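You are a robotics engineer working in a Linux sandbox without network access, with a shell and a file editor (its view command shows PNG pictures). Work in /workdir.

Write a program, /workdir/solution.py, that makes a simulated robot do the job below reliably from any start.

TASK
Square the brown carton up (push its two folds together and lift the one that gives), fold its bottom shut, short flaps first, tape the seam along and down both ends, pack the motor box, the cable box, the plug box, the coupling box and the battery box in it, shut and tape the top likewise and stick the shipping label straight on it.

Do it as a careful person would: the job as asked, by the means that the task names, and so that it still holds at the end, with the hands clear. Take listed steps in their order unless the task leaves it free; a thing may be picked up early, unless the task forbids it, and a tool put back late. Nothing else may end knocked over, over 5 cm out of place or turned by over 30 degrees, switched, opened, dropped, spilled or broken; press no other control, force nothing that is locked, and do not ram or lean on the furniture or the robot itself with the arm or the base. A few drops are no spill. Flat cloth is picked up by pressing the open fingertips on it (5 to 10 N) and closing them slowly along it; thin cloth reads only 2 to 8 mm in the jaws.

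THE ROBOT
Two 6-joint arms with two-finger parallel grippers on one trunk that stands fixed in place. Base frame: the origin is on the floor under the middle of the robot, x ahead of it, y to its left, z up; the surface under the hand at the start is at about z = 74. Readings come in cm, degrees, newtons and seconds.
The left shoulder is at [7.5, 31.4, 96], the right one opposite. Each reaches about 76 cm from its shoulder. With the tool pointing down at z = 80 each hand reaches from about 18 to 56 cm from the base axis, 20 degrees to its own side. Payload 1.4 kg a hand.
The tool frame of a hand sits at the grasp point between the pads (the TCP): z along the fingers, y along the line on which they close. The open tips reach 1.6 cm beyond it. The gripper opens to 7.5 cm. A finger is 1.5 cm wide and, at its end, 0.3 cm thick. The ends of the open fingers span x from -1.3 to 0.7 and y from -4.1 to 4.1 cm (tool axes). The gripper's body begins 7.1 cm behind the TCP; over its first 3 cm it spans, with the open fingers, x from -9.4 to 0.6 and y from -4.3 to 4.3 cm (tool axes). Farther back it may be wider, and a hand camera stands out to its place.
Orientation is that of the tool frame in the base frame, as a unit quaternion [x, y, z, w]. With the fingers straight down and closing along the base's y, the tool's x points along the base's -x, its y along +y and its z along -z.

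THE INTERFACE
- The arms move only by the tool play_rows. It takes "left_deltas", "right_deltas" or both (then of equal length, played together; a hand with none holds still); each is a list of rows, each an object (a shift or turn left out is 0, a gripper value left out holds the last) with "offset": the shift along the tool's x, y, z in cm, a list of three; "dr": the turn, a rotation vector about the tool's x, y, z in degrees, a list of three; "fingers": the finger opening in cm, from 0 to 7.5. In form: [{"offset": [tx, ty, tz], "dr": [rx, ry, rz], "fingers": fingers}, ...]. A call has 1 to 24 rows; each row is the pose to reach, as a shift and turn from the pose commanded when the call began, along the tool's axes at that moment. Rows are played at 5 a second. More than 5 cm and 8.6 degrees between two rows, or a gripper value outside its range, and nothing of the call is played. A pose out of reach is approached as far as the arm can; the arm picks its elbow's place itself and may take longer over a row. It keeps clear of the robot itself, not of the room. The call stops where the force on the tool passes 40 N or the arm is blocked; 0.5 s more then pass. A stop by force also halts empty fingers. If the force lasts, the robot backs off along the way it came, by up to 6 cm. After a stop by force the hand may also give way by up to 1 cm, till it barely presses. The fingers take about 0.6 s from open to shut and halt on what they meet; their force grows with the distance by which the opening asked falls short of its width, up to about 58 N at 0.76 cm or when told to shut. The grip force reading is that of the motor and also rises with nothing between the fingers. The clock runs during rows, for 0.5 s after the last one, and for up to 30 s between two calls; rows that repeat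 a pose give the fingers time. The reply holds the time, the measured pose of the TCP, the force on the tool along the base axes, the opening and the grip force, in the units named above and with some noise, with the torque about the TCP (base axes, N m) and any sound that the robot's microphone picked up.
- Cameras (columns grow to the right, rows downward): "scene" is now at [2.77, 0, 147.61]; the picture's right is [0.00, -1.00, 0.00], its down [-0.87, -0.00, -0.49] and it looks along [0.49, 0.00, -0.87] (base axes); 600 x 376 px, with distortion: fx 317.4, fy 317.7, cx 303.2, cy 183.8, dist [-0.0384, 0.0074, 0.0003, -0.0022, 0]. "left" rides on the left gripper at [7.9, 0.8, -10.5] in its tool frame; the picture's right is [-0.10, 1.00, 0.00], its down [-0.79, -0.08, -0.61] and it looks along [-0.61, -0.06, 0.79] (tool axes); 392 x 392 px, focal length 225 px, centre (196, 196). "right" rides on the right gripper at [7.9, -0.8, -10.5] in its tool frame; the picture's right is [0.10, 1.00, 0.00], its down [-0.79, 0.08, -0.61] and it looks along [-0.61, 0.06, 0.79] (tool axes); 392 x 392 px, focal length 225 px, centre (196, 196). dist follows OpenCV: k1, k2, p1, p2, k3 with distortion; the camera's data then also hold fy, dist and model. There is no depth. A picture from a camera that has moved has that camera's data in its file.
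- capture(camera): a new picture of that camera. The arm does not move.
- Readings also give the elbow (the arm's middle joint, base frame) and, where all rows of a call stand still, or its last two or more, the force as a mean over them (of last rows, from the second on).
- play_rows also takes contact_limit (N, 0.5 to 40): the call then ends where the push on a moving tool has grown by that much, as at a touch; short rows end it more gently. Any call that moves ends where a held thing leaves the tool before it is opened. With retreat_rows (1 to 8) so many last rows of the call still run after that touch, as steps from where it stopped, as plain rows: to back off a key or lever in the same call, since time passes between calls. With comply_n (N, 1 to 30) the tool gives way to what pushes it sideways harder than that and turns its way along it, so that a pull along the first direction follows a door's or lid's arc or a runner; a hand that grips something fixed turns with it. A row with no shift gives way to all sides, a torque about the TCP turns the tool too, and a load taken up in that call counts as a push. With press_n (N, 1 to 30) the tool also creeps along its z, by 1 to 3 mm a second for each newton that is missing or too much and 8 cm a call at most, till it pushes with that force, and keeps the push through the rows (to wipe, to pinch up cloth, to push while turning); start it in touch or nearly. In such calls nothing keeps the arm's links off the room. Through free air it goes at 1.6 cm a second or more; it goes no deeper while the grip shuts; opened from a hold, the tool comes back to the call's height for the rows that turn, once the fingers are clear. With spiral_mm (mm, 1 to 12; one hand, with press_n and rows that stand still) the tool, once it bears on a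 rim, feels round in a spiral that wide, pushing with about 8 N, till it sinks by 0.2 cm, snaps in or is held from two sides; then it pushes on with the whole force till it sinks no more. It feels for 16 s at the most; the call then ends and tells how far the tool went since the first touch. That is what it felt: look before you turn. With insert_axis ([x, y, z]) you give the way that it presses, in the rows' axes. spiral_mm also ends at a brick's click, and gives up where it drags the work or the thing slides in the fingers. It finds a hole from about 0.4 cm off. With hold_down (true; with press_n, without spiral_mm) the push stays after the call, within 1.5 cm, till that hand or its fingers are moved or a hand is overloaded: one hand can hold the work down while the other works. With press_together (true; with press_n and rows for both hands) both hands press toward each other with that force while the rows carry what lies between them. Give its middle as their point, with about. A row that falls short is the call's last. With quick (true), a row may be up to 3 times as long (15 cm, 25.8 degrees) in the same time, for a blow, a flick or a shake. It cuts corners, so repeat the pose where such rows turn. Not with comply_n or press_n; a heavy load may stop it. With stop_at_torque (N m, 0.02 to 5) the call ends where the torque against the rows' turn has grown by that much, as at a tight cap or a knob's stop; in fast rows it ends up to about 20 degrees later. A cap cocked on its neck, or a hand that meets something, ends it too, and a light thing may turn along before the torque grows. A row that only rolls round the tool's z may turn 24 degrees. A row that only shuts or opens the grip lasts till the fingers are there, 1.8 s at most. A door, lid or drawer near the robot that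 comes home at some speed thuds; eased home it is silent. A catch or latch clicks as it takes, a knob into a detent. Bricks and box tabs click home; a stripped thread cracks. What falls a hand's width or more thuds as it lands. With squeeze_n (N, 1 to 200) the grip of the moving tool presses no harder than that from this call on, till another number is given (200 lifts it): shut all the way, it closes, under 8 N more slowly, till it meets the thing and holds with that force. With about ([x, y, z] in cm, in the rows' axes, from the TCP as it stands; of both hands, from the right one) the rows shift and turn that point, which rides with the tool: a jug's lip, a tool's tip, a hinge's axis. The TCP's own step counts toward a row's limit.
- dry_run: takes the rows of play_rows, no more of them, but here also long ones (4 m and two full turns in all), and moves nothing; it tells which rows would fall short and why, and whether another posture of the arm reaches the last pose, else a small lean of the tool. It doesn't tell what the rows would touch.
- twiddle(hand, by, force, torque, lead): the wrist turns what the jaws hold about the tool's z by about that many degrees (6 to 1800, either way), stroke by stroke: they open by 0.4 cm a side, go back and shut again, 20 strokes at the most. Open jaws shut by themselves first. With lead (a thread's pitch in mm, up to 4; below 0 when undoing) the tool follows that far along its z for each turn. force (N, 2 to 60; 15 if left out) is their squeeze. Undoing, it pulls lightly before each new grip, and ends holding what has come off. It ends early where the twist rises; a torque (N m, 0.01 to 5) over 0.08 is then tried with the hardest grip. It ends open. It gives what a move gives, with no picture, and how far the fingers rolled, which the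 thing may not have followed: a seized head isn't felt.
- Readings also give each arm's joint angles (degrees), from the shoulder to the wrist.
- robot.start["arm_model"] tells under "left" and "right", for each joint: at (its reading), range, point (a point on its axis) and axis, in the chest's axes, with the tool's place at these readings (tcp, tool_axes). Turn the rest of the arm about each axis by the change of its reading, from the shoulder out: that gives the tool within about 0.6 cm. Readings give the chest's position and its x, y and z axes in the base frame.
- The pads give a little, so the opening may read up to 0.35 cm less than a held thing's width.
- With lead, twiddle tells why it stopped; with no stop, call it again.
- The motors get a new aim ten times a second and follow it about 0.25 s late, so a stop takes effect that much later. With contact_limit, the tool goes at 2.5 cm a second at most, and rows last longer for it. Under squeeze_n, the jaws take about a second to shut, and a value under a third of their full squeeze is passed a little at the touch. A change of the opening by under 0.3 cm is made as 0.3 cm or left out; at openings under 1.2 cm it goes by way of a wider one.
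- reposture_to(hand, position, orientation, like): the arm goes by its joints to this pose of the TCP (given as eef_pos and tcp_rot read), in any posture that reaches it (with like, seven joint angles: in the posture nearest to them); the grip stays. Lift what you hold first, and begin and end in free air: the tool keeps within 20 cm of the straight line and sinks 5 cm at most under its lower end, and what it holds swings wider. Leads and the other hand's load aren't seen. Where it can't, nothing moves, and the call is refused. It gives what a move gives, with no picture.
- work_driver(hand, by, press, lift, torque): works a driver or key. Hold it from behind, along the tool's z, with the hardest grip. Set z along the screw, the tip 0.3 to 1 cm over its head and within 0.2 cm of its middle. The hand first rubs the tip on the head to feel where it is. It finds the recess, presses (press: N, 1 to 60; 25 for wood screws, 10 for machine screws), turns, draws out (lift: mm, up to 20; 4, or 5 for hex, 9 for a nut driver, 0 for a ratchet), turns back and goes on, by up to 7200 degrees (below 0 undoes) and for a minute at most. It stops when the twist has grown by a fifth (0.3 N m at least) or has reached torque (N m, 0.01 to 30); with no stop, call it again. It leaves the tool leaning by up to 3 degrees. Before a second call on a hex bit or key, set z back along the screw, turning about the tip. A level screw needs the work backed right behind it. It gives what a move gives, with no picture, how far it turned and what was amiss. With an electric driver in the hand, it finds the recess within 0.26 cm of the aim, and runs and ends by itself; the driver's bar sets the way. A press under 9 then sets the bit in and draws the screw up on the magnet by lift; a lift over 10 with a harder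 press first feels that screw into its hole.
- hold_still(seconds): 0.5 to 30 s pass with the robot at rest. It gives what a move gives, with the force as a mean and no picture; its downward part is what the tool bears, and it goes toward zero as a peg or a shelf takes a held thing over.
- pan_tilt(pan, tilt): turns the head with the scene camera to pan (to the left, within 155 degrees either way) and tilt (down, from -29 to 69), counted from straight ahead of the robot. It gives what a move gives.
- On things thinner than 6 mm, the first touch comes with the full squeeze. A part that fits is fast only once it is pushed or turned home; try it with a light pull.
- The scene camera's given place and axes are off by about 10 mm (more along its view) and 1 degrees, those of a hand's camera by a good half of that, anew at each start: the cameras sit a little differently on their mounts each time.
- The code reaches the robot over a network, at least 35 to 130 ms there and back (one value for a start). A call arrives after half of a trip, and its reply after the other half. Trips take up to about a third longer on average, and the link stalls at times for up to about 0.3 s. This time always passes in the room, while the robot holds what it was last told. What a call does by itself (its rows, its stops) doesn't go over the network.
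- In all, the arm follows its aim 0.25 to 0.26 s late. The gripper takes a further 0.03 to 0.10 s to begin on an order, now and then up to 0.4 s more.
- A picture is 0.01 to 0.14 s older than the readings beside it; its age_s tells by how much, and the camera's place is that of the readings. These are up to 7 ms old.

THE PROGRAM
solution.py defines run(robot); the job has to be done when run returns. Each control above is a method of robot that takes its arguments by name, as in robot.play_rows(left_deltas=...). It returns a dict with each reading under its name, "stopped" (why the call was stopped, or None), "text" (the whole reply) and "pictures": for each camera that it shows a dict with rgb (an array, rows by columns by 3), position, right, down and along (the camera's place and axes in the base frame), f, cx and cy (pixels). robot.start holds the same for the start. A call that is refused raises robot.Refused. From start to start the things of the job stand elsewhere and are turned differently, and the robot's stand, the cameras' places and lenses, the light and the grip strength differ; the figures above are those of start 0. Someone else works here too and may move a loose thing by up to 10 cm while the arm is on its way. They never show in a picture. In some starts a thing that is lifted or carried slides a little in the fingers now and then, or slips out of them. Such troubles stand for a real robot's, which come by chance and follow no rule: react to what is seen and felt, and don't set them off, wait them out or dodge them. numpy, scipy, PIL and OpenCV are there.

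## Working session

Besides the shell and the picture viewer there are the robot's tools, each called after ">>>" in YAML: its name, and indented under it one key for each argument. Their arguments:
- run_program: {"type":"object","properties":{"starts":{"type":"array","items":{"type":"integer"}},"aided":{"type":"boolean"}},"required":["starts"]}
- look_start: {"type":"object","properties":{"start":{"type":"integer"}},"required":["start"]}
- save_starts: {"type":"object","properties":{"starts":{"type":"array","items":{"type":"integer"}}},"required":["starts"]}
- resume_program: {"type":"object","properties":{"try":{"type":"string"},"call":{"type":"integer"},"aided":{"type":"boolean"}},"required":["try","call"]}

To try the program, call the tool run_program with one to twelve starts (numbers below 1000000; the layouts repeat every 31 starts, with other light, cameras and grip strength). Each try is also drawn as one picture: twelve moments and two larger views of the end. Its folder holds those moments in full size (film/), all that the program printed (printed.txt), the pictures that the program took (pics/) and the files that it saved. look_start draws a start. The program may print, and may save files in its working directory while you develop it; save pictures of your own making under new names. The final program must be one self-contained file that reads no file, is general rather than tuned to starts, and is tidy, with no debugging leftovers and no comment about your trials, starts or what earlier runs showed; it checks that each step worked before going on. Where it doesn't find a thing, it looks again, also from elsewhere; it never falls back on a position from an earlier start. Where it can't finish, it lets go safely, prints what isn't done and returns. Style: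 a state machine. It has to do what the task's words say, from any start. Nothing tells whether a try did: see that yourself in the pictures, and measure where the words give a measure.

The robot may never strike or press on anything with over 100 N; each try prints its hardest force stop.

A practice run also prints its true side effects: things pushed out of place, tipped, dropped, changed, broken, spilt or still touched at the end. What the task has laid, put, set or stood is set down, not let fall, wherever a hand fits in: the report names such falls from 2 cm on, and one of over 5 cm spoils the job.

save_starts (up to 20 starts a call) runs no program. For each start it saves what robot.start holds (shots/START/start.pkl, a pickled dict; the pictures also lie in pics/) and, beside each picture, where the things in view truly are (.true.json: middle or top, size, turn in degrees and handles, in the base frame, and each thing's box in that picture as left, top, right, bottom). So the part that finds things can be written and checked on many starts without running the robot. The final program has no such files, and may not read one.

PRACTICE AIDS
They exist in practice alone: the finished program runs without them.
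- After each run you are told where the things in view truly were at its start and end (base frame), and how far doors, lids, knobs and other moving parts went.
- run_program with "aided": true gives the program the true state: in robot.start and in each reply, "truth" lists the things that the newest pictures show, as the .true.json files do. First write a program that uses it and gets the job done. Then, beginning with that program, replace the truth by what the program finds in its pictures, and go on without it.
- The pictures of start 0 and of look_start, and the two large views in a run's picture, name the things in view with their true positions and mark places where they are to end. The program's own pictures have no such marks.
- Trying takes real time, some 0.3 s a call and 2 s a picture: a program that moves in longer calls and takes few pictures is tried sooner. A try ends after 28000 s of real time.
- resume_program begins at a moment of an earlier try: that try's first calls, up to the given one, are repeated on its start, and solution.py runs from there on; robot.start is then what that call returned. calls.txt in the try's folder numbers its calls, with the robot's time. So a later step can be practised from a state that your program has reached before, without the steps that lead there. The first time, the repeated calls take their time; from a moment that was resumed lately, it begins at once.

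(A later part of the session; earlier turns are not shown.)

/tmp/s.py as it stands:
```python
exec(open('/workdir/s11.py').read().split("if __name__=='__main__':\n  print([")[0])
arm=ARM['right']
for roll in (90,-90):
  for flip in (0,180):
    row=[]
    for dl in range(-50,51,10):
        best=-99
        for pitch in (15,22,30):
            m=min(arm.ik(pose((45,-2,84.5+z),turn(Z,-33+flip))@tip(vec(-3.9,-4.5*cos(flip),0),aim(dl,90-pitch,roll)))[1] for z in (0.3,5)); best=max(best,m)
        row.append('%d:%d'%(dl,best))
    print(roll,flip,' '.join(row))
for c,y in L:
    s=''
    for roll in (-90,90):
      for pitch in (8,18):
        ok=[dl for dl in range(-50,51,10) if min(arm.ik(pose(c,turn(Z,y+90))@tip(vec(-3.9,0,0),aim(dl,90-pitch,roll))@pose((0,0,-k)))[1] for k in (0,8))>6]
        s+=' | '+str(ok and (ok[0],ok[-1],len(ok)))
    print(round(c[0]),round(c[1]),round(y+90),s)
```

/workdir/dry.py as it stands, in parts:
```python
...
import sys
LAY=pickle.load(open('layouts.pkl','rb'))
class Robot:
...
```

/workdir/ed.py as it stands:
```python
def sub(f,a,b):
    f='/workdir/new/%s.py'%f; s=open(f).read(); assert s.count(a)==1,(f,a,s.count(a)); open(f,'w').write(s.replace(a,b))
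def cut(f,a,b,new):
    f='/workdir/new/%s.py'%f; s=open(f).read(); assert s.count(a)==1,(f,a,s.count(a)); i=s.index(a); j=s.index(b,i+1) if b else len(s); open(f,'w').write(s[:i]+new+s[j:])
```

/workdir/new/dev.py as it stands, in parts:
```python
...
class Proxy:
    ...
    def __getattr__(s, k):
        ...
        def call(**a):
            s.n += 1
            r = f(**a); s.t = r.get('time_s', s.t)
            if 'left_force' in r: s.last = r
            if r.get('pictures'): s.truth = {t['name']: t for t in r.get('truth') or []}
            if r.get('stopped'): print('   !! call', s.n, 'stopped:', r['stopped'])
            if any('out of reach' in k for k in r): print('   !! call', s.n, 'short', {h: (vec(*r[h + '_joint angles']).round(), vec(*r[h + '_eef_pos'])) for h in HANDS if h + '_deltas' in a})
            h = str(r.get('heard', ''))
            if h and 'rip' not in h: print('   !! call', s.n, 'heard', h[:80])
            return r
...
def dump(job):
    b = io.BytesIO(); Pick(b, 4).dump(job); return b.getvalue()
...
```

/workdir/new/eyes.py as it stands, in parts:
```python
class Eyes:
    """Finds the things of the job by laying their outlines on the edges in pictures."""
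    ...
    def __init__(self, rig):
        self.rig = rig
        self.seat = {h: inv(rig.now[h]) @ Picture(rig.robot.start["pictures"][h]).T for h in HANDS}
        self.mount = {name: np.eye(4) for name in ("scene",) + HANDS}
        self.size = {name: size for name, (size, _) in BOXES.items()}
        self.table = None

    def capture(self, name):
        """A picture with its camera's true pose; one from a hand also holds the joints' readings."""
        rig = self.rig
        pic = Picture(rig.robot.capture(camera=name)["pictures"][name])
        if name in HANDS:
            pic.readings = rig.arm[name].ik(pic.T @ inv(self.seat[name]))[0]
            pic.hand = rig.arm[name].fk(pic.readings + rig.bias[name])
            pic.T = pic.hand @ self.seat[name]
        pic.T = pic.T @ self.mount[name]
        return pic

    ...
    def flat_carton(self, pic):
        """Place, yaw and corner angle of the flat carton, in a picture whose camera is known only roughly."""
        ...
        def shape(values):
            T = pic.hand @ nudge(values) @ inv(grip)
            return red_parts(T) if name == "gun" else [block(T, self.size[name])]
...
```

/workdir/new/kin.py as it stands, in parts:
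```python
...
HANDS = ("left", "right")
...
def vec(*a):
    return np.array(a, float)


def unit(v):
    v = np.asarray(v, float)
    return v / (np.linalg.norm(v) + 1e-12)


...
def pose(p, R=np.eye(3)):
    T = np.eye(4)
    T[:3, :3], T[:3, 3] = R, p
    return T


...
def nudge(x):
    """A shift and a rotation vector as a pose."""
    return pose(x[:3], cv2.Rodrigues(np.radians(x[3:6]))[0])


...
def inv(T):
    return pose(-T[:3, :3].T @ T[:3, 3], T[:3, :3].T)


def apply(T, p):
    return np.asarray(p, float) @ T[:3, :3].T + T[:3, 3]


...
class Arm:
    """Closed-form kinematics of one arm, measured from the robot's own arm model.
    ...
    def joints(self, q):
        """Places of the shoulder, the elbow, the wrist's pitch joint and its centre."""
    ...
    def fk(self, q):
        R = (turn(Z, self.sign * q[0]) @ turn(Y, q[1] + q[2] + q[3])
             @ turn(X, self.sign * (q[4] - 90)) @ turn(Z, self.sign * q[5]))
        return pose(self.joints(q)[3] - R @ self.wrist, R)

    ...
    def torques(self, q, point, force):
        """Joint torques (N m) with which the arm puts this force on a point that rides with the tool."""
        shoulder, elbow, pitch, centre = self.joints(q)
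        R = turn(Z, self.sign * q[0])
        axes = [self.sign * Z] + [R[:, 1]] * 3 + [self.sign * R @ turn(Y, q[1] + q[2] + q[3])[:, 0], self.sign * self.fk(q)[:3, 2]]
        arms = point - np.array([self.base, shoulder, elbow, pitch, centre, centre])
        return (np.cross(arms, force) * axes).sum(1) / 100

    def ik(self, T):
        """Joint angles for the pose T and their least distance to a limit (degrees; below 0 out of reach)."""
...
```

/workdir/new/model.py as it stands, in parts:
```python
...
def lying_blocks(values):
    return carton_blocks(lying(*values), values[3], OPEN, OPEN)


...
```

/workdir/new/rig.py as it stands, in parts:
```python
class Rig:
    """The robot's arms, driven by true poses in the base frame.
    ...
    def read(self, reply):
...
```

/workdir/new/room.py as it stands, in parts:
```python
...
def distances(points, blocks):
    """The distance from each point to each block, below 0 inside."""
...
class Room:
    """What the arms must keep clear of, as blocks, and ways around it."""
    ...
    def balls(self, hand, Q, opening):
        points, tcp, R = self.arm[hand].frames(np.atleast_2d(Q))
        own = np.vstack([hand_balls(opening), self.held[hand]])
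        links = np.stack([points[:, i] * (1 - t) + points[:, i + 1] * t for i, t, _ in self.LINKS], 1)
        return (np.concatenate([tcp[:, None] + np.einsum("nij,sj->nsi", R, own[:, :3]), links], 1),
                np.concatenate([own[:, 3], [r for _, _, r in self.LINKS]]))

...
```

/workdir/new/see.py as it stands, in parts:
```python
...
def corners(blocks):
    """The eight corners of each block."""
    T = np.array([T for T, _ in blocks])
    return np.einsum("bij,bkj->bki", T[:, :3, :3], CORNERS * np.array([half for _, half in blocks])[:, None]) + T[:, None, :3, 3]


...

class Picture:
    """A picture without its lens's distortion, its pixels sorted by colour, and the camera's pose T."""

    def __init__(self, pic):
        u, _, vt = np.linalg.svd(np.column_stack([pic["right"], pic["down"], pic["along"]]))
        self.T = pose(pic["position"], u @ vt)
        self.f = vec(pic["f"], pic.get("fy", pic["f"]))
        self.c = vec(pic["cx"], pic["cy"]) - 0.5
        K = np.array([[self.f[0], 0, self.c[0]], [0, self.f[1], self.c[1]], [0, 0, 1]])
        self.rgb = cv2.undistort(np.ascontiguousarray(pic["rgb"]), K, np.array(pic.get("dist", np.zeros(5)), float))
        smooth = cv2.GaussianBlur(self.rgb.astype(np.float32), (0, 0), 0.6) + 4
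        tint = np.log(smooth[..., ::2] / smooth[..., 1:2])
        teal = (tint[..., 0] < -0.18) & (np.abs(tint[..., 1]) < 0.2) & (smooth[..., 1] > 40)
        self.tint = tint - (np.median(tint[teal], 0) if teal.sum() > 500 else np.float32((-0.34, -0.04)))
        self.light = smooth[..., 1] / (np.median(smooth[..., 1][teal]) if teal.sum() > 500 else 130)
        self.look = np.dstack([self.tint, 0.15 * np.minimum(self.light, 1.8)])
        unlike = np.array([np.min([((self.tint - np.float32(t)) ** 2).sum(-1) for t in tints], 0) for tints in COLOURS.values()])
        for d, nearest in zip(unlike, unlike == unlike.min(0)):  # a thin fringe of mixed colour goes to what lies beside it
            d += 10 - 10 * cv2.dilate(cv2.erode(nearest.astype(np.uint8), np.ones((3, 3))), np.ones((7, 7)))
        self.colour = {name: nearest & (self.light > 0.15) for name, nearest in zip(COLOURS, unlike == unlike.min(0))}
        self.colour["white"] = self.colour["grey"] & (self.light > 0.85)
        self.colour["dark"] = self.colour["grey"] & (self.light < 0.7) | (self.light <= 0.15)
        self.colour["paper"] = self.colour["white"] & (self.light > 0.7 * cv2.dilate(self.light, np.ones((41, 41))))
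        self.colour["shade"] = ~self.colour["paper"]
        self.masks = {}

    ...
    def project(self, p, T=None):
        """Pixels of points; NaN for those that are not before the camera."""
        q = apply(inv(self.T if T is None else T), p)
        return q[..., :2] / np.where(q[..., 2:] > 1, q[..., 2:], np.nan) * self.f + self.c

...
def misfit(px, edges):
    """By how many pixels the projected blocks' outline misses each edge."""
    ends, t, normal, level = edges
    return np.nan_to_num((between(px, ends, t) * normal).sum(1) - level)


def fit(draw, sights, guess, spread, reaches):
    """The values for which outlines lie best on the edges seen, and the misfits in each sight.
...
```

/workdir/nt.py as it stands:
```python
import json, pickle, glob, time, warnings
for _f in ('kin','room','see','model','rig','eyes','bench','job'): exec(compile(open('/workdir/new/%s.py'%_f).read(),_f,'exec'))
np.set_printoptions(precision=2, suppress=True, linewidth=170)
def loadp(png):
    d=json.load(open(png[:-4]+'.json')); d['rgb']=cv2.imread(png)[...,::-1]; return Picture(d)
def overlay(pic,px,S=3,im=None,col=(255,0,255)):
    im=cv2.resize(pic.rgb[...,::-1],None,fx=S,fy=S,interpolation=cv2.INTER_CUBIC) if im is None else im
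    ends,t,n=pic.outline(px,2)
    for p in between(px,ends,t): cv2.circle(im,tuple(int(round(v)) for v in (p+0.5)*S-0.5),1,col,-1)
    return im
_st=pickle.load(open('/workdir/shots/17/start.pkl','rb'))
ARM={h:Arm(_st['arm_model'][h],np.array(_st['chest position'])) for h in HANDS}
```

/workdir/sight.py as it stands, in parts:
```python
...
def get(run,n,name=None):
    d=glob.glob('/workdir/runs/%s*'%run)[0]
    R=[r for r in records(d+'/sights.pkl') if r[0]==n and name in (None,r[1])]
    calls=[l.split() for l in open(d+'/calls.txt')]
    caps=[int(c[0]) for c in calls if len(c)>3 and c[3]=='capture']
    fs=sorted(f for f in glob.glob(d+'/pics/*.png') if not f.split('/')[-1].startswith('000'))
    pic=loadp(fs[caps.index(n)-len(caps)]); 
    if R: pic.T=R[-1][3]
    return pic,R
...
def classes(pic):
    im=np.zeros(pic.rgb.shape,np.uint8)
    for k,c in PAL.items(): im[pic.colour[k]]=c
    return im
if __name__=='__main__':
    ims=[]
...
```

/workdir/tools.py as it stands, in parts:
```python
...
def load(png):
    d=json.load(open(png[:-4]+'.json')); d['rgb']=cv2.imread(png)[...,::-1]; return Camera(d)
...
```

```bash
cd /workdir; cat > s31.py <<'E'
from nt import *
def ref(rgb):
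    sm=cv2.GaussianBlur(rgb.astype(np.float32),(0,0),1.5)+4
    tint=np.log(sm[...,::2]/sm[...,1:2]); lit=sm[...,1]>50
    hist,a,b=np.histogram2d(*tint[lit].T,bins=60,range=((-0.9,0.3),(-0.6,0.6)))
    hist=cv2.GaussianBlur(hist,(0,0),1)
    peak=(hist==cv2.dilate(hist,np.ones((7,7))))&(hist>0.12*hist.max())
    i,j=np.argwhere(peak)[0]
    teal=lit&(np.abs(tint-(a[i]+0.01,b[j]+0.01)).max(-1)<0.07)
    return np.median(tint[teal],0),np.median(sm[...,1][teal]),teal.mean(),tint,sm
rows=[]
for d in sorted(glob.glob('shots/*'),key=lambda s:int(s.split('/')[1])):
    n=int(d.split('/')[1]); out=[n]
    for cam in ('scene','left','right'):
        rgb=cv2.imread(f'{d}/pics/000_{cam}.png')[...,::-1]; t,l,share,tint,sm=ref(rgb); out+=[*t,l/100,share]
        if cam=='scene':
            T={t['name']:t for t in json.load(open(f'{d}/pics/000_scene.true.json'))['things']}
            w=(sm[...,1]>1.3*l)[:130,200:400]; extra=[*(np.median(tint[:130,200:400][w],0)-t),np.median(sm[:130,200:400,1][w])/l]
    rows.append(out+extra)
A=np.array(rows); print(len(A)); print(np.nanpercentile(A,(0,5,50,95,100),0)[:,1:]); print(A[A[:,0]==35])
for c in (1,5,9,4,8,12,13,15): print(c,A[np.argsort(A[:,c])[[0,1,-2,-1]]][:,[0,c]].ravel())
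E
python3 s31.py
```

```text
80
[[-0.51 -0.11  1.03  0.08 -0.46 -0.13  1.02  0.16 -0.47 -0.12  1.01  0.18  0.3  -0.04  1.46]
 [-0.42 -0.08  1.1   0.09 -0.39 -0.1   1.15  0.18 -0.4  -0.09  1.08  0.19  0.34 -0.04  1.52]
 [-0.35 -0.03  1.3   0.14 -0.35 -0.03  1.34  0.3  -0.34 -0.03  1.3   0.26  0.36 -0.03  1.65]
 [-0.29  0.04  1.5   0.21 -0.28  0.04  1.71  0.42 -0.28  0.03  1.66  0.43  0.38 -0.01  1.78]
 [-0.26  0.07  1.58  0.29 -0.15  0.06  1.92  0.44 -0.24  0.06  1.98  0.47  0.4   0.02  1.9 ]]
[[35.   -0.51  0.07  1.43  0.14 -0.31 -0.01  1.7   0.19 -0.4   0.03  1.66  0.19  0.39 -0.03  1.56]]
1 [ 35.    -0.51   1.    -0.46  33.    -0.27 111.    -0.26]
5 [ 12.    -0.46   8.    -0.43  38.    -0.17 110.    -0.15]
9 [78.   -0.47 12.   -0.44 62.   -0.27 75.   -0.24]
4 [104.     0.08 107.     0.09  41.     0.22 110.     0.29]
8 [ 73.     0.16  11.     0.17  32.     0.44 106.     0.44]
12 [ 97.     0.18  73.     0.18 108.     0.47  36.     0.47]
13 [ 33.     0.3  100.     0.32  35.     0.39   9.     0.4 ]
15 [ 97.     1.46   0.     1.48 110.     1.83  39.     1.9 ]
```

```bash
cd /workdir; python3 - <<'E'
from ed import *
cut('see','    def __init__(self, pic):','        u, _, vt','''    def __init__(self, pic, teal=None):
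        """teal is the table's colour as this camera shows it; if it is not given, the table must fill much of the picture."""
''')
cut('see','        teal = (tint[..., 0] < -0.18)','        self.look =','''        table = (np.abs(tint - (commonest_teal(tint[smooth[..., 1] > 50]) if teal is None else teal[:2])).max(-1) < 0.08) & (smooth[..., 1] > 50)
        self.teal = np.median(np.dstack([tint, smooth[..., 1]])[table], 0) if teal is None or table.mean() > 0.05 else teal
        self.tint, self.light = tint - self.teal[:2], smooth[..., 1] / self.teal[2]
''')
sub('see','class Picture:','''def commonest_teal(tints):
    """The least red of the colours that are common among these."""
    counts, reds, blues = np.histogram2d(*tints.T, bins=60, range=((-0.9, 0.3), (-0.6, 0.6)))
    counts = cv2.GaussianBlur(counts, (0, 0), 1)
    i, j = np.argwhere((counts == cv2.dilate(counts, np.ones((7, 7)))) & (counts > 0.12 * counts.max()))[0]
    return vec(reds[i], blues[j]) + 0.01


class Picture:''')
sub('eyes','''        self.seat = {h: inv(rig.now[h]) @ Picture(rig.robot.start["pictures"][h]).T for h in HANDS}
''','''        first = {name: Picture(pic) for name, pic in rig.robot.start["pictures"].items()}
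        self.teal = {name: pic.teal for name, pic in first.items()}
        self.seat = {h: inv(rig.now[h]) @ first[h].T for h in HANDS}
''')
sub('eyes','["pictures"][name])','["pictures"][name], self.teal[name])')
s=open('nt.py').read()
s=s.replace("return Picture(d)","\n    first=png[:png.rindex('/')]+'/000_'+png.split('_')[-1]\n    return Picture(d,None if first==png or not glob.glob(first) else TEAL(first))\nimport functools\nTEAL=functools.cache(lambda f: loadp(f).teal)").replace("[...,::-1]; \n","[...,::-1]\n")
open('nt.py','w').write(s)
E
cat > s32.py <<'E'
from sight import *
ims=[]
for n,cam in ((38,'left'),(110,'left'),(75,'right'),(12,'left'),(35,'scene'),(33,'scene')):
    p=loadp(f'shots/{n}/pics/000_{cam}.png'); ims.append(np.vstack([cv2.resize(a,(300,300)) for a in (p.rgb[...,::-1],classes(p))])); print(p.teal)
cv2.imwrite('view/a.png',np.hstack(ims))
E
python3 s32.py
```

```text
[ -0.17  -0.12 176.49]
[ -0.15  -0.13 104.09]
[ -0.24  -0.07 127.48]
[ -0.46   0.04 134.09]
[ -0.51   0.07 144.02]
[ -0.27  -0.06 136.94]
```

View /workdir/view/a.png

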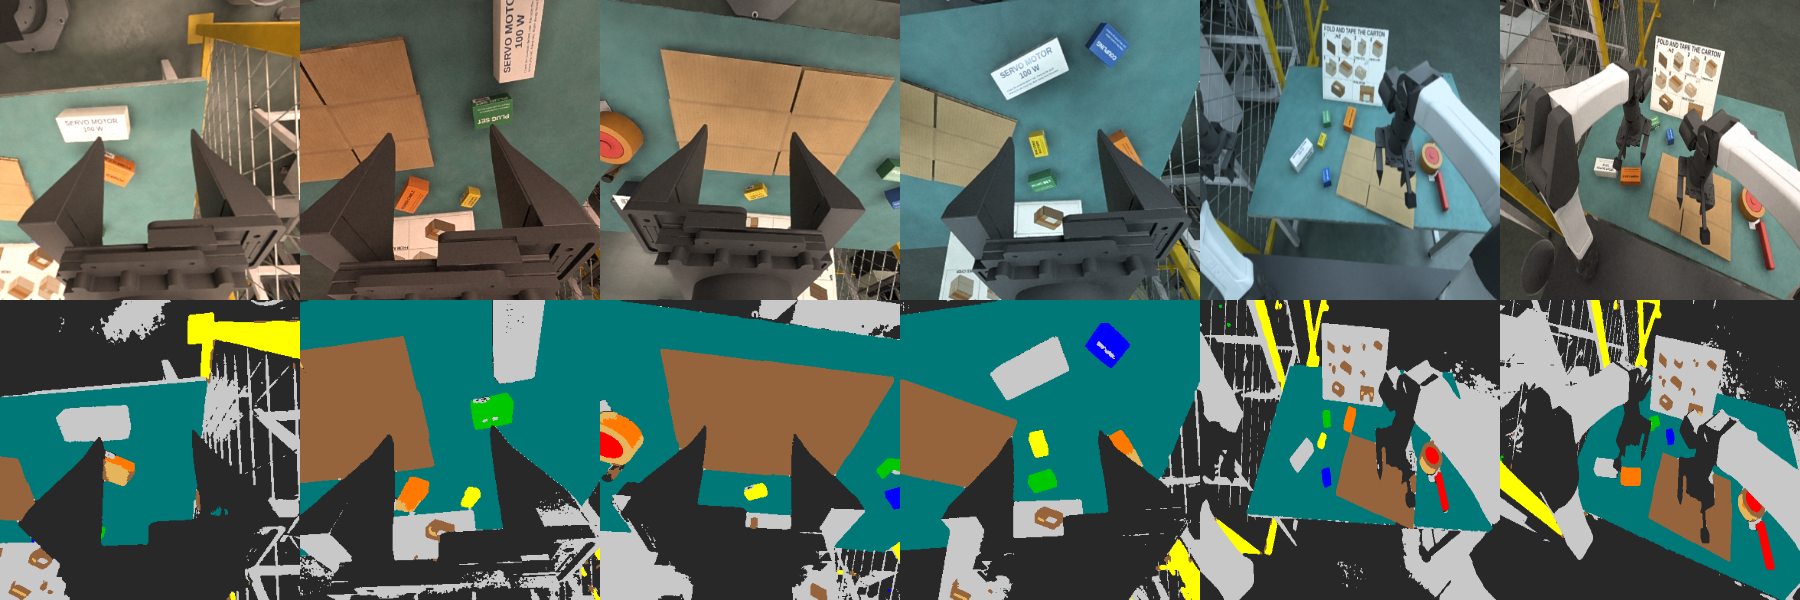

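```bash
cd /workdir; cat > s33.py <<'E'
from nt import *
import sys
LAY=pickle.load(open('layouts.pkl','rb'))
def seat(h):
    return inv(ARM[h].fk(np.array(_st[h+'_joint angles'])[Arm.USED]))@Picture(_st['pictures'][h]).T
from nt import _st
SEAT={h:seat(h) for h in HANDS}
def load(d):
    fs=sorted(f for f in glob.glob(d+'/pics/*.png') if not f.split('/')[-1].startswith('000'))[:16]
    pics=[(f[:-4].split('_')[-1],loadp(f)) for f in fs]
    for h,p in pics:
        if h in HANDS: p.readings=ARM[h].ik(p.T@inv(SEAT[h]))[0]
    return pics
ARMP=(0.7,0.7,0.7,2.5,2.5,3.5,0.6,0.6,0.9,0.4,0.4,0.3)
def cams(x,pics):
    bias,mount=({h:x[i+12*k:i+12*k+6] for k,h in enumerate(HANDS)} for i in (9,15))
    return [p.T@nudge(x[3:9]) if h=='scene' else ARM[h].fk(p.readings+bias[h])@SEAT[h]@nudge(mount[h]) for h,p in pics]
if __name__=='__main__':
  data={}
  for d in sys.argv[1:]:
    n=int(d.split('start')[1]); pics=load('runs/'+d); e=Eyes.__new__(Eyes); place=e.flat_carton(pics[0][1])
    def draw(x):
        pts=corners(lying_blocks((*x[:3],2))); return [p.project(pts,T) for (h,p),T in zip(pics,cams(x,pics))]
    sights=[(p,'brown','table') for h,p in pics]
    x,m=fit(draw,sights,(*place[:3],*np.zeros(30)),(4,4,3,1.2,1.2,2,1.2,1.2,1.2)+ARMP*2,(40,40,30,20,12,8,5,4,3,3))
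    print(d,x[:3]-LAY[n%31]['carton'],x[3:9],'\n',x[9:21],'\n',x[21:],'\n',np.array([np.sqrt(np.mean(k**2)) for k in m]))
    edges=[p.edges(px,'brown','table',3) for (h,p),px in zip(pics,draw(x))]
    for h,p in pics:
        for k in ('rgb','tint','light','look','colour','masks'): delattr(p,k)
    data[d]=(x,[(h,p.__dict__) for h,p in pics],edges,LAY[n%31]['carton'])
  pickle.dump(data,open('calibdata.pkl','wb'))
E
python3 s33.py 066_start48 066_start33 066_start35 065_start33 065_start48
```

```text
066_start48 [0.   0.23 0.58] [ 0.2  -1.34  0.79 -0.34 -0.2  -1.12] 
 [-0.1  -0.01  0.72 -1.08  0.57 -0.54 -0.57  0.6   1.06  0.64 -0.52 -0.18] 
 [ 0.58  0.88 -0.55 -0.96 -0.66 -4.69 -0.05  0.03 -0.09  0.22 -0.12 -0.09] 
 [0.22 0.85 0.35 0.55 0.49 1.15 0.98 0.65 0.73 0.44 0.46 1.21 0.46 1.01 0.65 0.21]
066_start33 [1.24 0.   0.25] [-1.02 -2.36  2.63 -0.6   0.55  0.93] 
 [-0.19 -0.91  0.59 -2.74  0.99  0.18  0.22 -0.54 -0.34 -0.3  -0.12 -0.07] 
 [-0.33 -0.01 -0.31 -2.41 -0.62 -5.   -0.69 -0.51  1.76 -0.04  0.32  0.14] 
 [0.22 0.82 0.7  0.63 0.74 1.   0.82 1.01 0.79 0.74 0.71 0.71 0.56 0.6  0.62 0.22]
066_start35 [1.23 0.95 0.6 ] [ 0.54 -3.06  1.19 -0.77 -0.57 -1.05] 
 [-1.33 -0.19  0.37 -1.5   0.76 -1.2   0.27 -0.64 -0.72 -0.05 -0.72 -0.32] 
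 [ 0.08  0.65 -0.74 -3.36 -1.86 -1.11 -0.31 -0.25  0.26 -0.46 -0.33 -0.13] 
 [0.24 0.86 0.57 0.41 1.54 0.75 0.62 1.39 2.43 0.81 0.56 0.59 0.57 0.66 1.44 0.25]
065_start33 [1.21 0.04 0.34] [-1.05 -2.32  2.63 -0.59  0.54  0.84] 
 [-0.19 -0.84  0.55 -2.71  1.02  0.27  0.18 -0.5  -0.4  -0.28 -0.1  -0.06] 
 [-0.3   0.02 -0.37 -2.37 -0.65 -5.05 -0.72 -0.5   1.78 -0.03  0.34  0.15] 
 [0.21 0.77 0.69 0.65 0.78 0.95 0.81 0.97 0.69 0.78 0.64 0.65 0.58 0.67 0.63 0.22]
065_start48 [-0.02  0.27  0.57] [-0.08 -1.32  0.78 -0.34 -0.04 -1.08] 
 [-0.13  0.    0.84 -1.19  0.57 -0.57 -0.58  0.58  0.99  0.58 -0.5  -0.17] 
 [ 0.65  0.9  -0.57 -0.97 -0.66 -4.61 -0.09  0.04 -0.08  0.25 -0.08 -0.07] 
 [0.2  0.91 0.36 0.56 0.44 1.11 0.86 0.61 0.75 0.43 0.55 1.19 0.49 1.09 0.65 0.19]
```

```bash
cd /workdir; cat > s34.py <<'E'
from s33 import *
from scipy.optimize import least_squares
D=pickle.load(open('calibdata.pkl','rb'))
def mk(d):
    p=Picture.__new__(Picture); p.__dict__.update(d); return p
def grav(h,q):
    a=ARM[h]; pts=a.joints(q); T=a.fk(q); t=np.zeros(6)
    t+=a.torques(q,apply(T,(-2,0,-11)),-7.5*Z)
    t[:4]+=a.torques(q,(pts[2]+pts[3])/2,-4*Z)[:4]
    t[:3]+=a.torques(q,(pts[1]+pts[2])/2,-10*Z)[:3]
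    t[:2]+=a.torques(q,(pts[0]+pts[1])/2,-14*Z)[:2]
    return t
def study(d,h,extra,truth=True):
    x,pics,edges,tr=D[d]; own=[(mk(p),e) for (k,p),e in zip(pics,edges) if k==h]
    pts=corners(lying_blocks((*tr[:2],x[2]-0.3,2))); G=[grav(h,p.readings) for p,_ in own]
    prev=[Rig.PARKED]+[p.readings for p,_ in own]; S=[np.sign(p.readings-prev[i]) for i,(p,_) in enumerate(own)]
    pri={'flex':vec(.1,.1,.1,1,1,1),'gain':vec(1,1,1,2,2,2),'play':vec(.3,.3,.3,1,1,1),'gplay':vec(.3,.3,.3,1,1,1),'base':vec(.5,.5,.5,.5,.5,.5),'f':vec(1,1,1,1,1,1)}
    sp=np.concatenate([ARMP]+[pri[k] for k in extra])
    def res(v):
        v=v*sp; r=[]; E=dict(zip(extra,v[12:].reshape(-1,6)))
        for i,(p,e) in enumerate(own):
            q=p.readings+v[:6]+E.get('flex',0)*G[i]+E.get('gain',0)*(p.readings-Rig.PARKED)/100+E.get('play',0)*S[i]+E.get('gplay',0)*np.tanh(G[i]/0.05)
            T=ARM[h].fk(q)@SEAT[h]@nudge(v[6:12])
            if 'base' in E: T=pose(ARM[h].base)@nudge(E['base'])@pose(-ARM[h].base)@T
            px=p.project(pts,T)
            if 'f' in E: px=(px-p.c)*(1+E['f'][0]/100)+p.c+E['f'][1:3]
            r.append(misfit(px,e)[::3])
        return np.concatenate(r)
    s=least_squares(lambda v:np.concatenate([res(v),v]),np.zeros(len(sp)),loss='soft_l1',f_scale=2); r=res(s.x)
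    return np.sqrt(np.mean(np.minimum(r**2,4))),s.x*sp
if __name__=='__main__':
  for extra in ([],['flex'],['gain'],['play'],['gplay'],['base'],['f'],['flex','gplay'],['flex','play']):
    R=[study(d,h,extra) for d in list(D)[:3] for h in HANDS]
    print(extra,np.array([r[0] for r in R]))
    if extra in([],['flex'],['gplay'],['f']):
        for r in R: print('     ',r[1][-6:] if extra else r[1])
E
python3 s34.py
```

```text
[] [0.72 0.7  1.07 1.21 1.06 1.24]
      [ 0.18 -0.28  0.76 -1.03  0.54 -0.54 -0.53  0.58  1.24  0.77 -0.54 -0.16]
      [ 0.35  0.89 -0.51 -0.82 -0.69 -4.68 -0.03 -0.01 -0.22  0.1  -0.08 -0.07]
      [ 1.09  0.17  0.02 -2.07  1.39  1.05  0.4  -0.12 -1.1  -0.38 -0.49 -0.24]
      [ 0.65  1.83 -1.12 -1.86 -0.71 -3.49 -1.46 -0.13  0.96 -0.28  1.3   0.39]
      [ 0.2  -0.54  0.8  -1.31  0.75 -0.31  0.08 -0.18 -0.68  0.51 -0.42 -0.17]
      [ 0.26  1.11 -0.78 -2.43 -1.08 -0.71 -0.1  -0.09 -0.86 -1.13 -0.36 -0.15]
['flex'] [0.63 0.53 0.83 0.83 0.75 0.65]
      [ 0.    0.04 -0.13  1.05  0.53 -0.01]
      [0.   0.09 0.2  0.55 0.39 0.73]
      [-0.    0.12 -0.    0.23 -0.07 -0.79]
      [0.   0.19 0.09 1.31 0.74 3.06]
      [ 0.    0.16  0.1   0.81  1.3  -0.45]
      [-0.    0.25  0.45 -0.05  0.58 -1.07]
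['gain'] [0.64 0.48 0.79 0.94 0.67 0.71]
['play'] [0.59 0.59 0.89 0.92 0.74 1.07]
['gplay'] [0.62 0.68 1.03 1.16 0.83 1.25]
      [ 0.    0.   -0.01  0.15  0.13 -0.01]
      [ 0.    0.13 -0.09  0.07  0.03  0.15]
      [ 0.   -0.01  0.07 -0.14  0.32 -0.02]
      [ 0.    0.17 -0.04 -0.2   0.01  0.17]
      [ 0.   -0.19  0.2  -0.38  0.42 -0.13]
      [ 0.    0.07  0.03 -0.33  0.14  0.54]
['base'] [0.64 0.57 0.69 0.52 0.72 0.64]
['f'] [0.68 0.66 1.02 1.14 1.01 1.26]
      [-0.71 -0.94  1.35  0.    0.    0.  ]
      [ 0.47 -1.55  1.36  0.    0.    0.  ]
      [ 1.69 -0.03 -3.01  0.    0.    0.  ]
      [-1.42 -3.17 -4.5   0.    0.    0.  ]
      [ 2.58 -0.44 -0.11  0.    0.    0.  ]
      [ 0.34  2.17 -1.78  0.    0.    0.  ]
['flex', 'gplay'] [0.51 0.43 0.73 0.82 0.61 0.64]
['flex', 'play'] [0.49 0.37 0.56 0.62 0.65 0.53]
```

```bash
cd /workdir; cat > s35.py <<'E'
from s34 import *
for n in (48,33,35,17):
    s=pickle.load(open(f'shots/{n}/start.pkl','rb')); print(n,s['chest position'],np.array(s['chest axes']).ravel(),[Arm(s['arm_model'][h],np.array(s['chest position'])).base for h in HANDS])
    t=json.load(open(f'shots/{n}/pics/000_scene.true.json'))['things']; print('   ',[(k['name'][:12],k['centre']) for k in t if k['name'] in('brown carton','motor box')],D.get(f'066_start{n}',[0]*4)[3])
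for extra in (['base'],['play','base'],['flex','play','base']):
    R=[study(d,h,extra) for d in list(D)[:3] for h in HANDS]
    print(extra,np.array([r[0] for r in R]))
    for r in R: print('     ',r[1][12:])
E
python3 s35.py
```

```text
48 [-0.01, 0.0, 96.0] [ 1. -0.  0.  0.  1.  0.  0.  0.  1.] [array([ 5.99, 30.  , 96.  ]), array([  5.99, -30.  ,  96.  ])]
    [('brown carton', [39.0, 8.5, 74.2]), ('motor box', [26.4, 36.3, 76.1])] (np.float64(39.0), np.float64(8.5), 0.0)
33 [0.0, 0.01, 96.01] [1. 0. 0. 0. 1. 0. 0. 0. 1.] [array([ 6.  , 30.01, 96.01]), array([  6.  , -29.99,  96.01])]
    [('brown carton', [39.1, -0.8, 74.2]), ('motor box', [37.0, 40.0, 76.1])] (np.float64(39.08903822616921), np.float64(-0.8139041318485638), -4.0)
35 [-0.0, -0.0, 95.99] [ 1. -0.  0.  0.  1.  0.  0.  0.  1.] [array([ 6.  , 30.  , 95.99]), array([  6.  , -30.  ,  95.99])]
    [('motor box', [52.5, 30.9, 76.1])] (np.float64(48.96633076824199), np.float64(-4.788648530198505), -14.0)
17 [0.01, 0.0, 96.02] [ 1. -0.  0.  0.  1.  0.  0.  0.  1.] [array([ 6.01, 30.  , 96.02]), array([  6.01, -30.  ,  96.02])]
    [('brown carton', [39.0, 8.5, 74.2]), ('motor box', [26.4, 36.3, 76.1])] 0
['base'] [0.64 0.57 0.69 0.52 0.72 0.64]
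      [ 0.03 -0.06 -0.13  0.1  -0.41 -0.11]
      [-0.33 -0.15 -0.26  0.19 -1.23  0.09]
      [-1.01  0.23 -0.14 -0.03 -0.92 -0.17]
      [-1.4   0.26  0.65 -0.36 -0.19 -0.24]
      [-0.71  0.01  0.76  0.59 -0.81 -0.07]
      [-1.26 -1.01 -0.11 -0.11 -1.68  0.22]
['play', 'base'] [0.54 0.42 0.45 0.48 0.56 0.4 ]
      [ 0.01 -0.13 -0.14 -0.17 -0.23 -0.11 -0.03  0.09  0.01 -0.08 -0.58 -0.15]
      [-0.16 -0.11  0.07 -0.09 -0.13 -0.06 -0.39 -0.69  0.34 -0.19 -0.47  0.26]
      [-0.12 -0.05 -0.05 -0.12 -0.22 -0.04 -0.91  0.46 -0.47 -0.16 -1.43 -0.31]
      [-0.07 -0.08 -0.08 -0.06 -0.03 -0.   -1.4   0.32  0.23 -0.12 -0.14 -0.24]
      [-0.19  0.12  0.15 -0.05 -0.1  -0.18 -1.29 -0.68  0.46 -0.34 -0.64  0.26]
      [-0.23 -0.09  0.06 -0.13 -0.24 -0.07 -1.63 -0.79  0.26 -0.11 -0.48 -0.02]
['flex', 'play', 'base'] [0.38 0.35 0.38 0.44 0.39 0.37]
      [-0.    0.11  0.05  1.3   0.81  0.06  0.01 -0.1  -0.14 -0.05 -0.28 -0.09  0.01 -0.28 -0.21 -0.54 -0.86 -0.03]
      [ 0.    0.08  0.14 -0.01 -0.32  0.01 -0.16 -0.18 -0.04 -0.05 -0.17 -0.09 -0.08 -0.21  0.01 -0.36 -0.23  0.22]
      [-0.    0.07  0.15  0.39  0.56  0.31 -0.16 -0.07 -0.01 -0.14 -0.26 -0.01 -0.87  0.19 -0.55 -0.55 -1.22 -0.24]
      [ 0.    0.06  0.02  0.85  0.42  1.07 -0.15 -0.01 -0.07 -0.01 -0.13  0.06 -1.12  0.35  0.26 -0.04 -0.06 -0.18]
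      [ 0.    0.1   0.21  0.1   2.24  0.09 -0.09 -0.16 -0.04  0.04  0.09 -0.13 -0.73 -1.08  0.01 -0.6  -1.11  0.32]
      [-0.    0.05  0.15  0.26  0.49 -0.34 -0.21 -0.18 -0.02 -0.08 -0.27 -0.06 -1.42 -0.67  0.3  -0.03 -0.55 -0.04]
```

```bash
cd /workdir; cat > s36.py <<'E'
from nt import *
room=Room(ARM)
for h,q in (('left',(-26,-30,139,61,49,-39)),('left',(-52,-14,147,74,45,27)),('right',(25,-23,142,76,129,-65)),('left',Rig.PARKED)):
    q=vec(*q); c,r=room.balls(h,q,7.5); c=c[0]; a=ARM[h]; P=a.joints(q)
    n=len(r)-10
    col=np.linalg.norm(c[:n,:2]-a.base[:2],axis=1)-r[:n]
    t=np.clip((c[:n]-P[0])@unit(P[1]-P[0]),0,a.upper); ua=np.linalg.norm(c[:n]-P[0]-t[:,None]*unit(P[1]-P[0]),axis=1)-r[:n]
    print(h,'column',col.argmin(),col.min().round(1),c[col.argmin()],'upper',ua.argmin(),ua.min().round(1),t[ua.argmin()].round(1),'trunk',(distances(c[:n],room.things['trunk']).min(1)-r[:n]).min().round(1))
E
python3 s36.py; python3 sight.py 066_start48 242 226 272 174
```

```text
left column 15 4.9 [11.47 35.3  98.5 ] upper 15 3.6 0.0 trunk 6.8
left column 15 6.3 [ 14.91  28.64 107.94] upper 6 5.8 0.0 trunk 3.5
right column 6 8.2 [ 15.92 -33.18  98.57] upper 6 7.2 0.1 trunk 6.3
left column 15 14.3 [ 16.93  43.01 104.88] upper 15 12.3 8.9 trunk 11.7
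```

View /workdir/view/a.png

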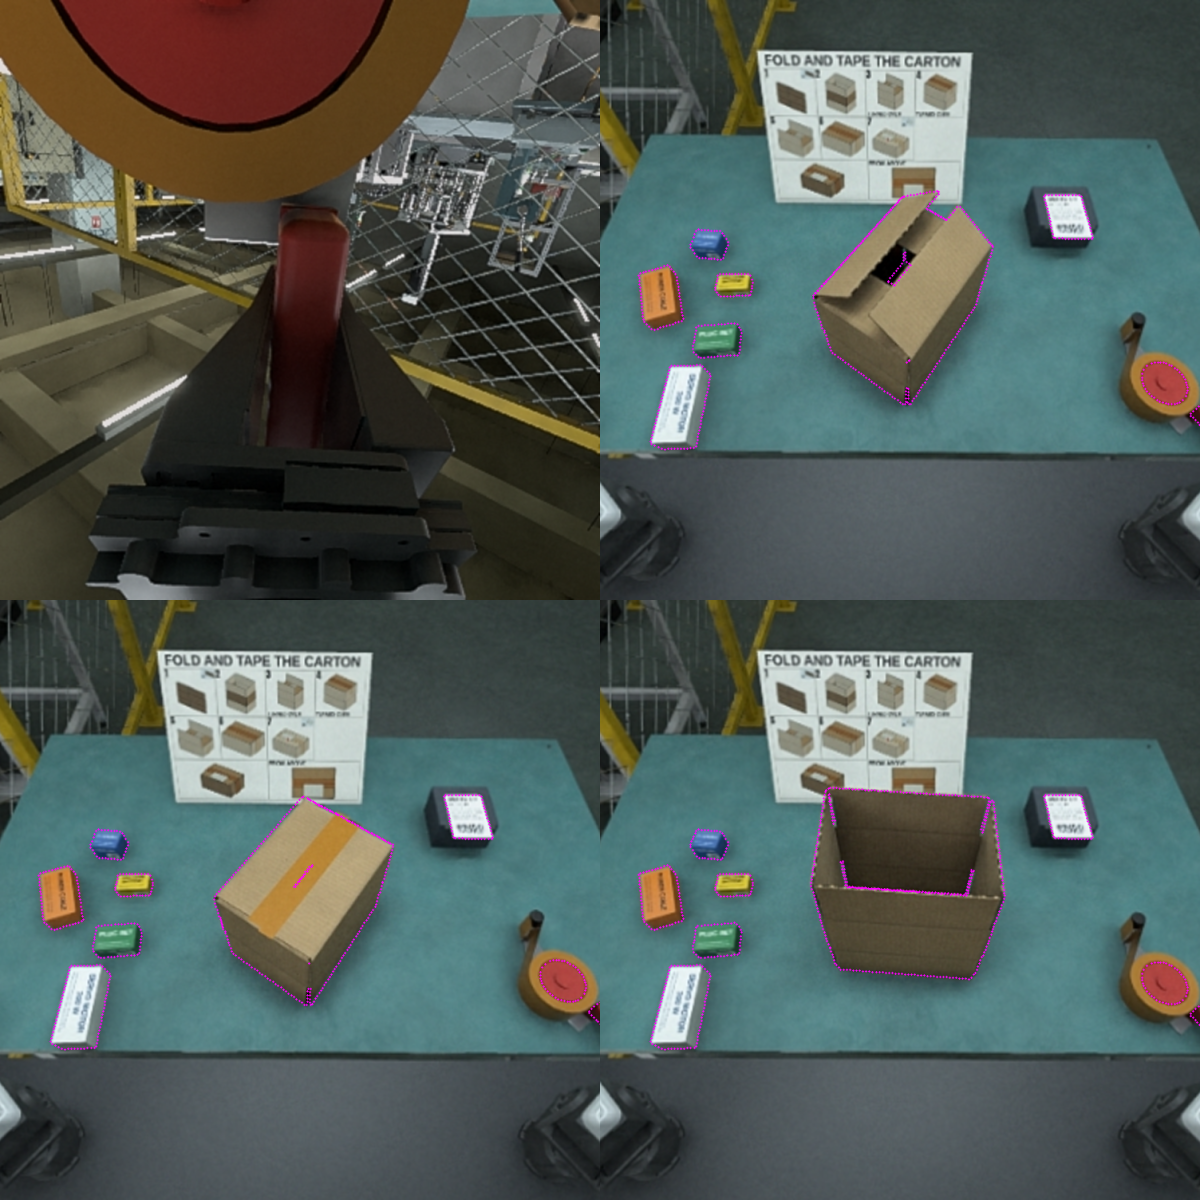

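```bash
cd /workdir; python3 - <<'E'
from sight import *
p,_=get('066_start48',272)
a=cv2.resize(p.rgb[110:270,230:390,::-1],(640,640),interpolation=cv2.INTER_CUBIC)
f=sorted(glob.glob('runs/066_start48/film/*')); print(f[-3:])
b=cv2.imread(f[-1]); print(b.shape); b=cv2.resize(b,(int(640*b.shape[1]/b.shape[0]),640))
cv2.imwrite('view/a.png',np.hstack([a,b]))
E
cat exp/ta.py | head -60
```

```text
['runs/066_start48/film/09_378s.png', 'runs/066_start48/film/10_426s.png', 'runs/066_start48/film/11_479s.png']
(400, 640, 3)
def regrip_gun(g):
    h='right'; G1=gun(g); world(g,False); GR=grasp(75,-5.5,True,1.2); T=G1@GR
    g.travel({h:T@pose((0,0,-8))},{h:5.5}); g.follow({h:[T]},step=1.5); g.grip({h:0},4,squeeze_n=200); hold_gun(g,GR); print(g.opening)
    g.follow({h:[up(T,10)]},step=1)
def tape(g,C,ztop):
    h='right'; s=-C[:3,0]; n=C[:3,1]; top=vec(*C[:2,3],ztop); S=pose(top,np.column_stack([s,np.cross(Z,s),Z]))
    G=lambda ds,dz,gam: gunpose(top+s*ds+Z*dz,s,gam)@g.GR
    def go(*steps):
        ok=g.follow({h:[G(*x[:3]) for x in steps]},step=1,deg=3,push={h:[s*x[3]+Z*x[4] for x in steps]}); hd=sounds(g)
        T=inv(S)@gun_true(g); t=g.truth.get('brown carton inside')
        print(steps[-1],'roller',apply(inv(S),g.tip(h)),'true',apply(T,ROLLER),'%.0f'%math.degrees(math.atan2(-T[2,0],T[0,0])),hd,t and (t['top'],t['yaw']))
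        if not ok: raise Trouble('stopped')
    print([round(g.arm[h].ik(G(*x))[1]) for x in ((-17,-4,92),(-13.5,2,92),(-4,1,100),(4,1,120),(11,1,148),(13.5,-5.5,150),(21,0,125))])
    g.travel({h:G(-17,-4.5,92)}); g.settle([h]); GR=inv(gun_true(g))@g.now[h]; print(gap(GR,g.GR),rotvec(g.GR[:3,:3].T@GR[:3,:3])); hold_gun(g,GR)
    L=lambda z,ds=7: tip(top+s*ds+Z*z,tool(-s*cos(55)-Z*sin(55),-Z))
    g.travel({'left':L(8)},{'left':7.5}); g.follow({'left':[L(4),L(0.1),L(0)]},step=1,push={'left':[NONE,-8*Z,-14*Z]}); state(g,'hold'); carton(g)
    go((-15,-5.3,92,0,0),(-13.6,-5.3,92,0,0),(-13.5,-5.3,92,6,0))
    go((-13.5,-1.5,92,6,2),(-13.5,0.5,92,5,2),(-13.0,1.8,94,3,2),(-11.5,1.8,96,1,0),(-11.5,1.25,96,2,-7))
    go((-8,1.25,100,2,-8),(-3,1.25,100,2,-8)); carton(g)
    g.follow({'left':[L(0),L(5),pose(n*14)@L(7)]},push={'left':NONE},step=2); g.grip({'left':0},1); carton(g)
    go((4,1.25,120,1,-8),(11,1.25,148,0,-7))
    L=lambda ds,dn,z: tip(top+ds*s+dn*n+Z*z,tool(vec(0,-sin(55),-cos(55)),-Z))
    g.travel({'left':L(-3,8,4)}); g.follow({'left':[L(-1,1,1.5),L(-1,1,0.2),L(-1,1,0)]},step=1,push={'left':[NONE,NONE,-14*Z]}); state(g)
    go((12.3,1.25,150,0,-5),(13.3,0.6,150,-1,-3),(13.5,-1.5,150,-2,-1),(13.5,-1.8,150,-7,0))
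    go((13.5,-5.5,150,-8,-1))
    go((13.5,-5.5,150,0,0),(17,-5.5,143,0,0),(23,-4,120,0,0))
    g.follow({'left':[up(g.goal['left'],5)]},push={'left':NONE})
```

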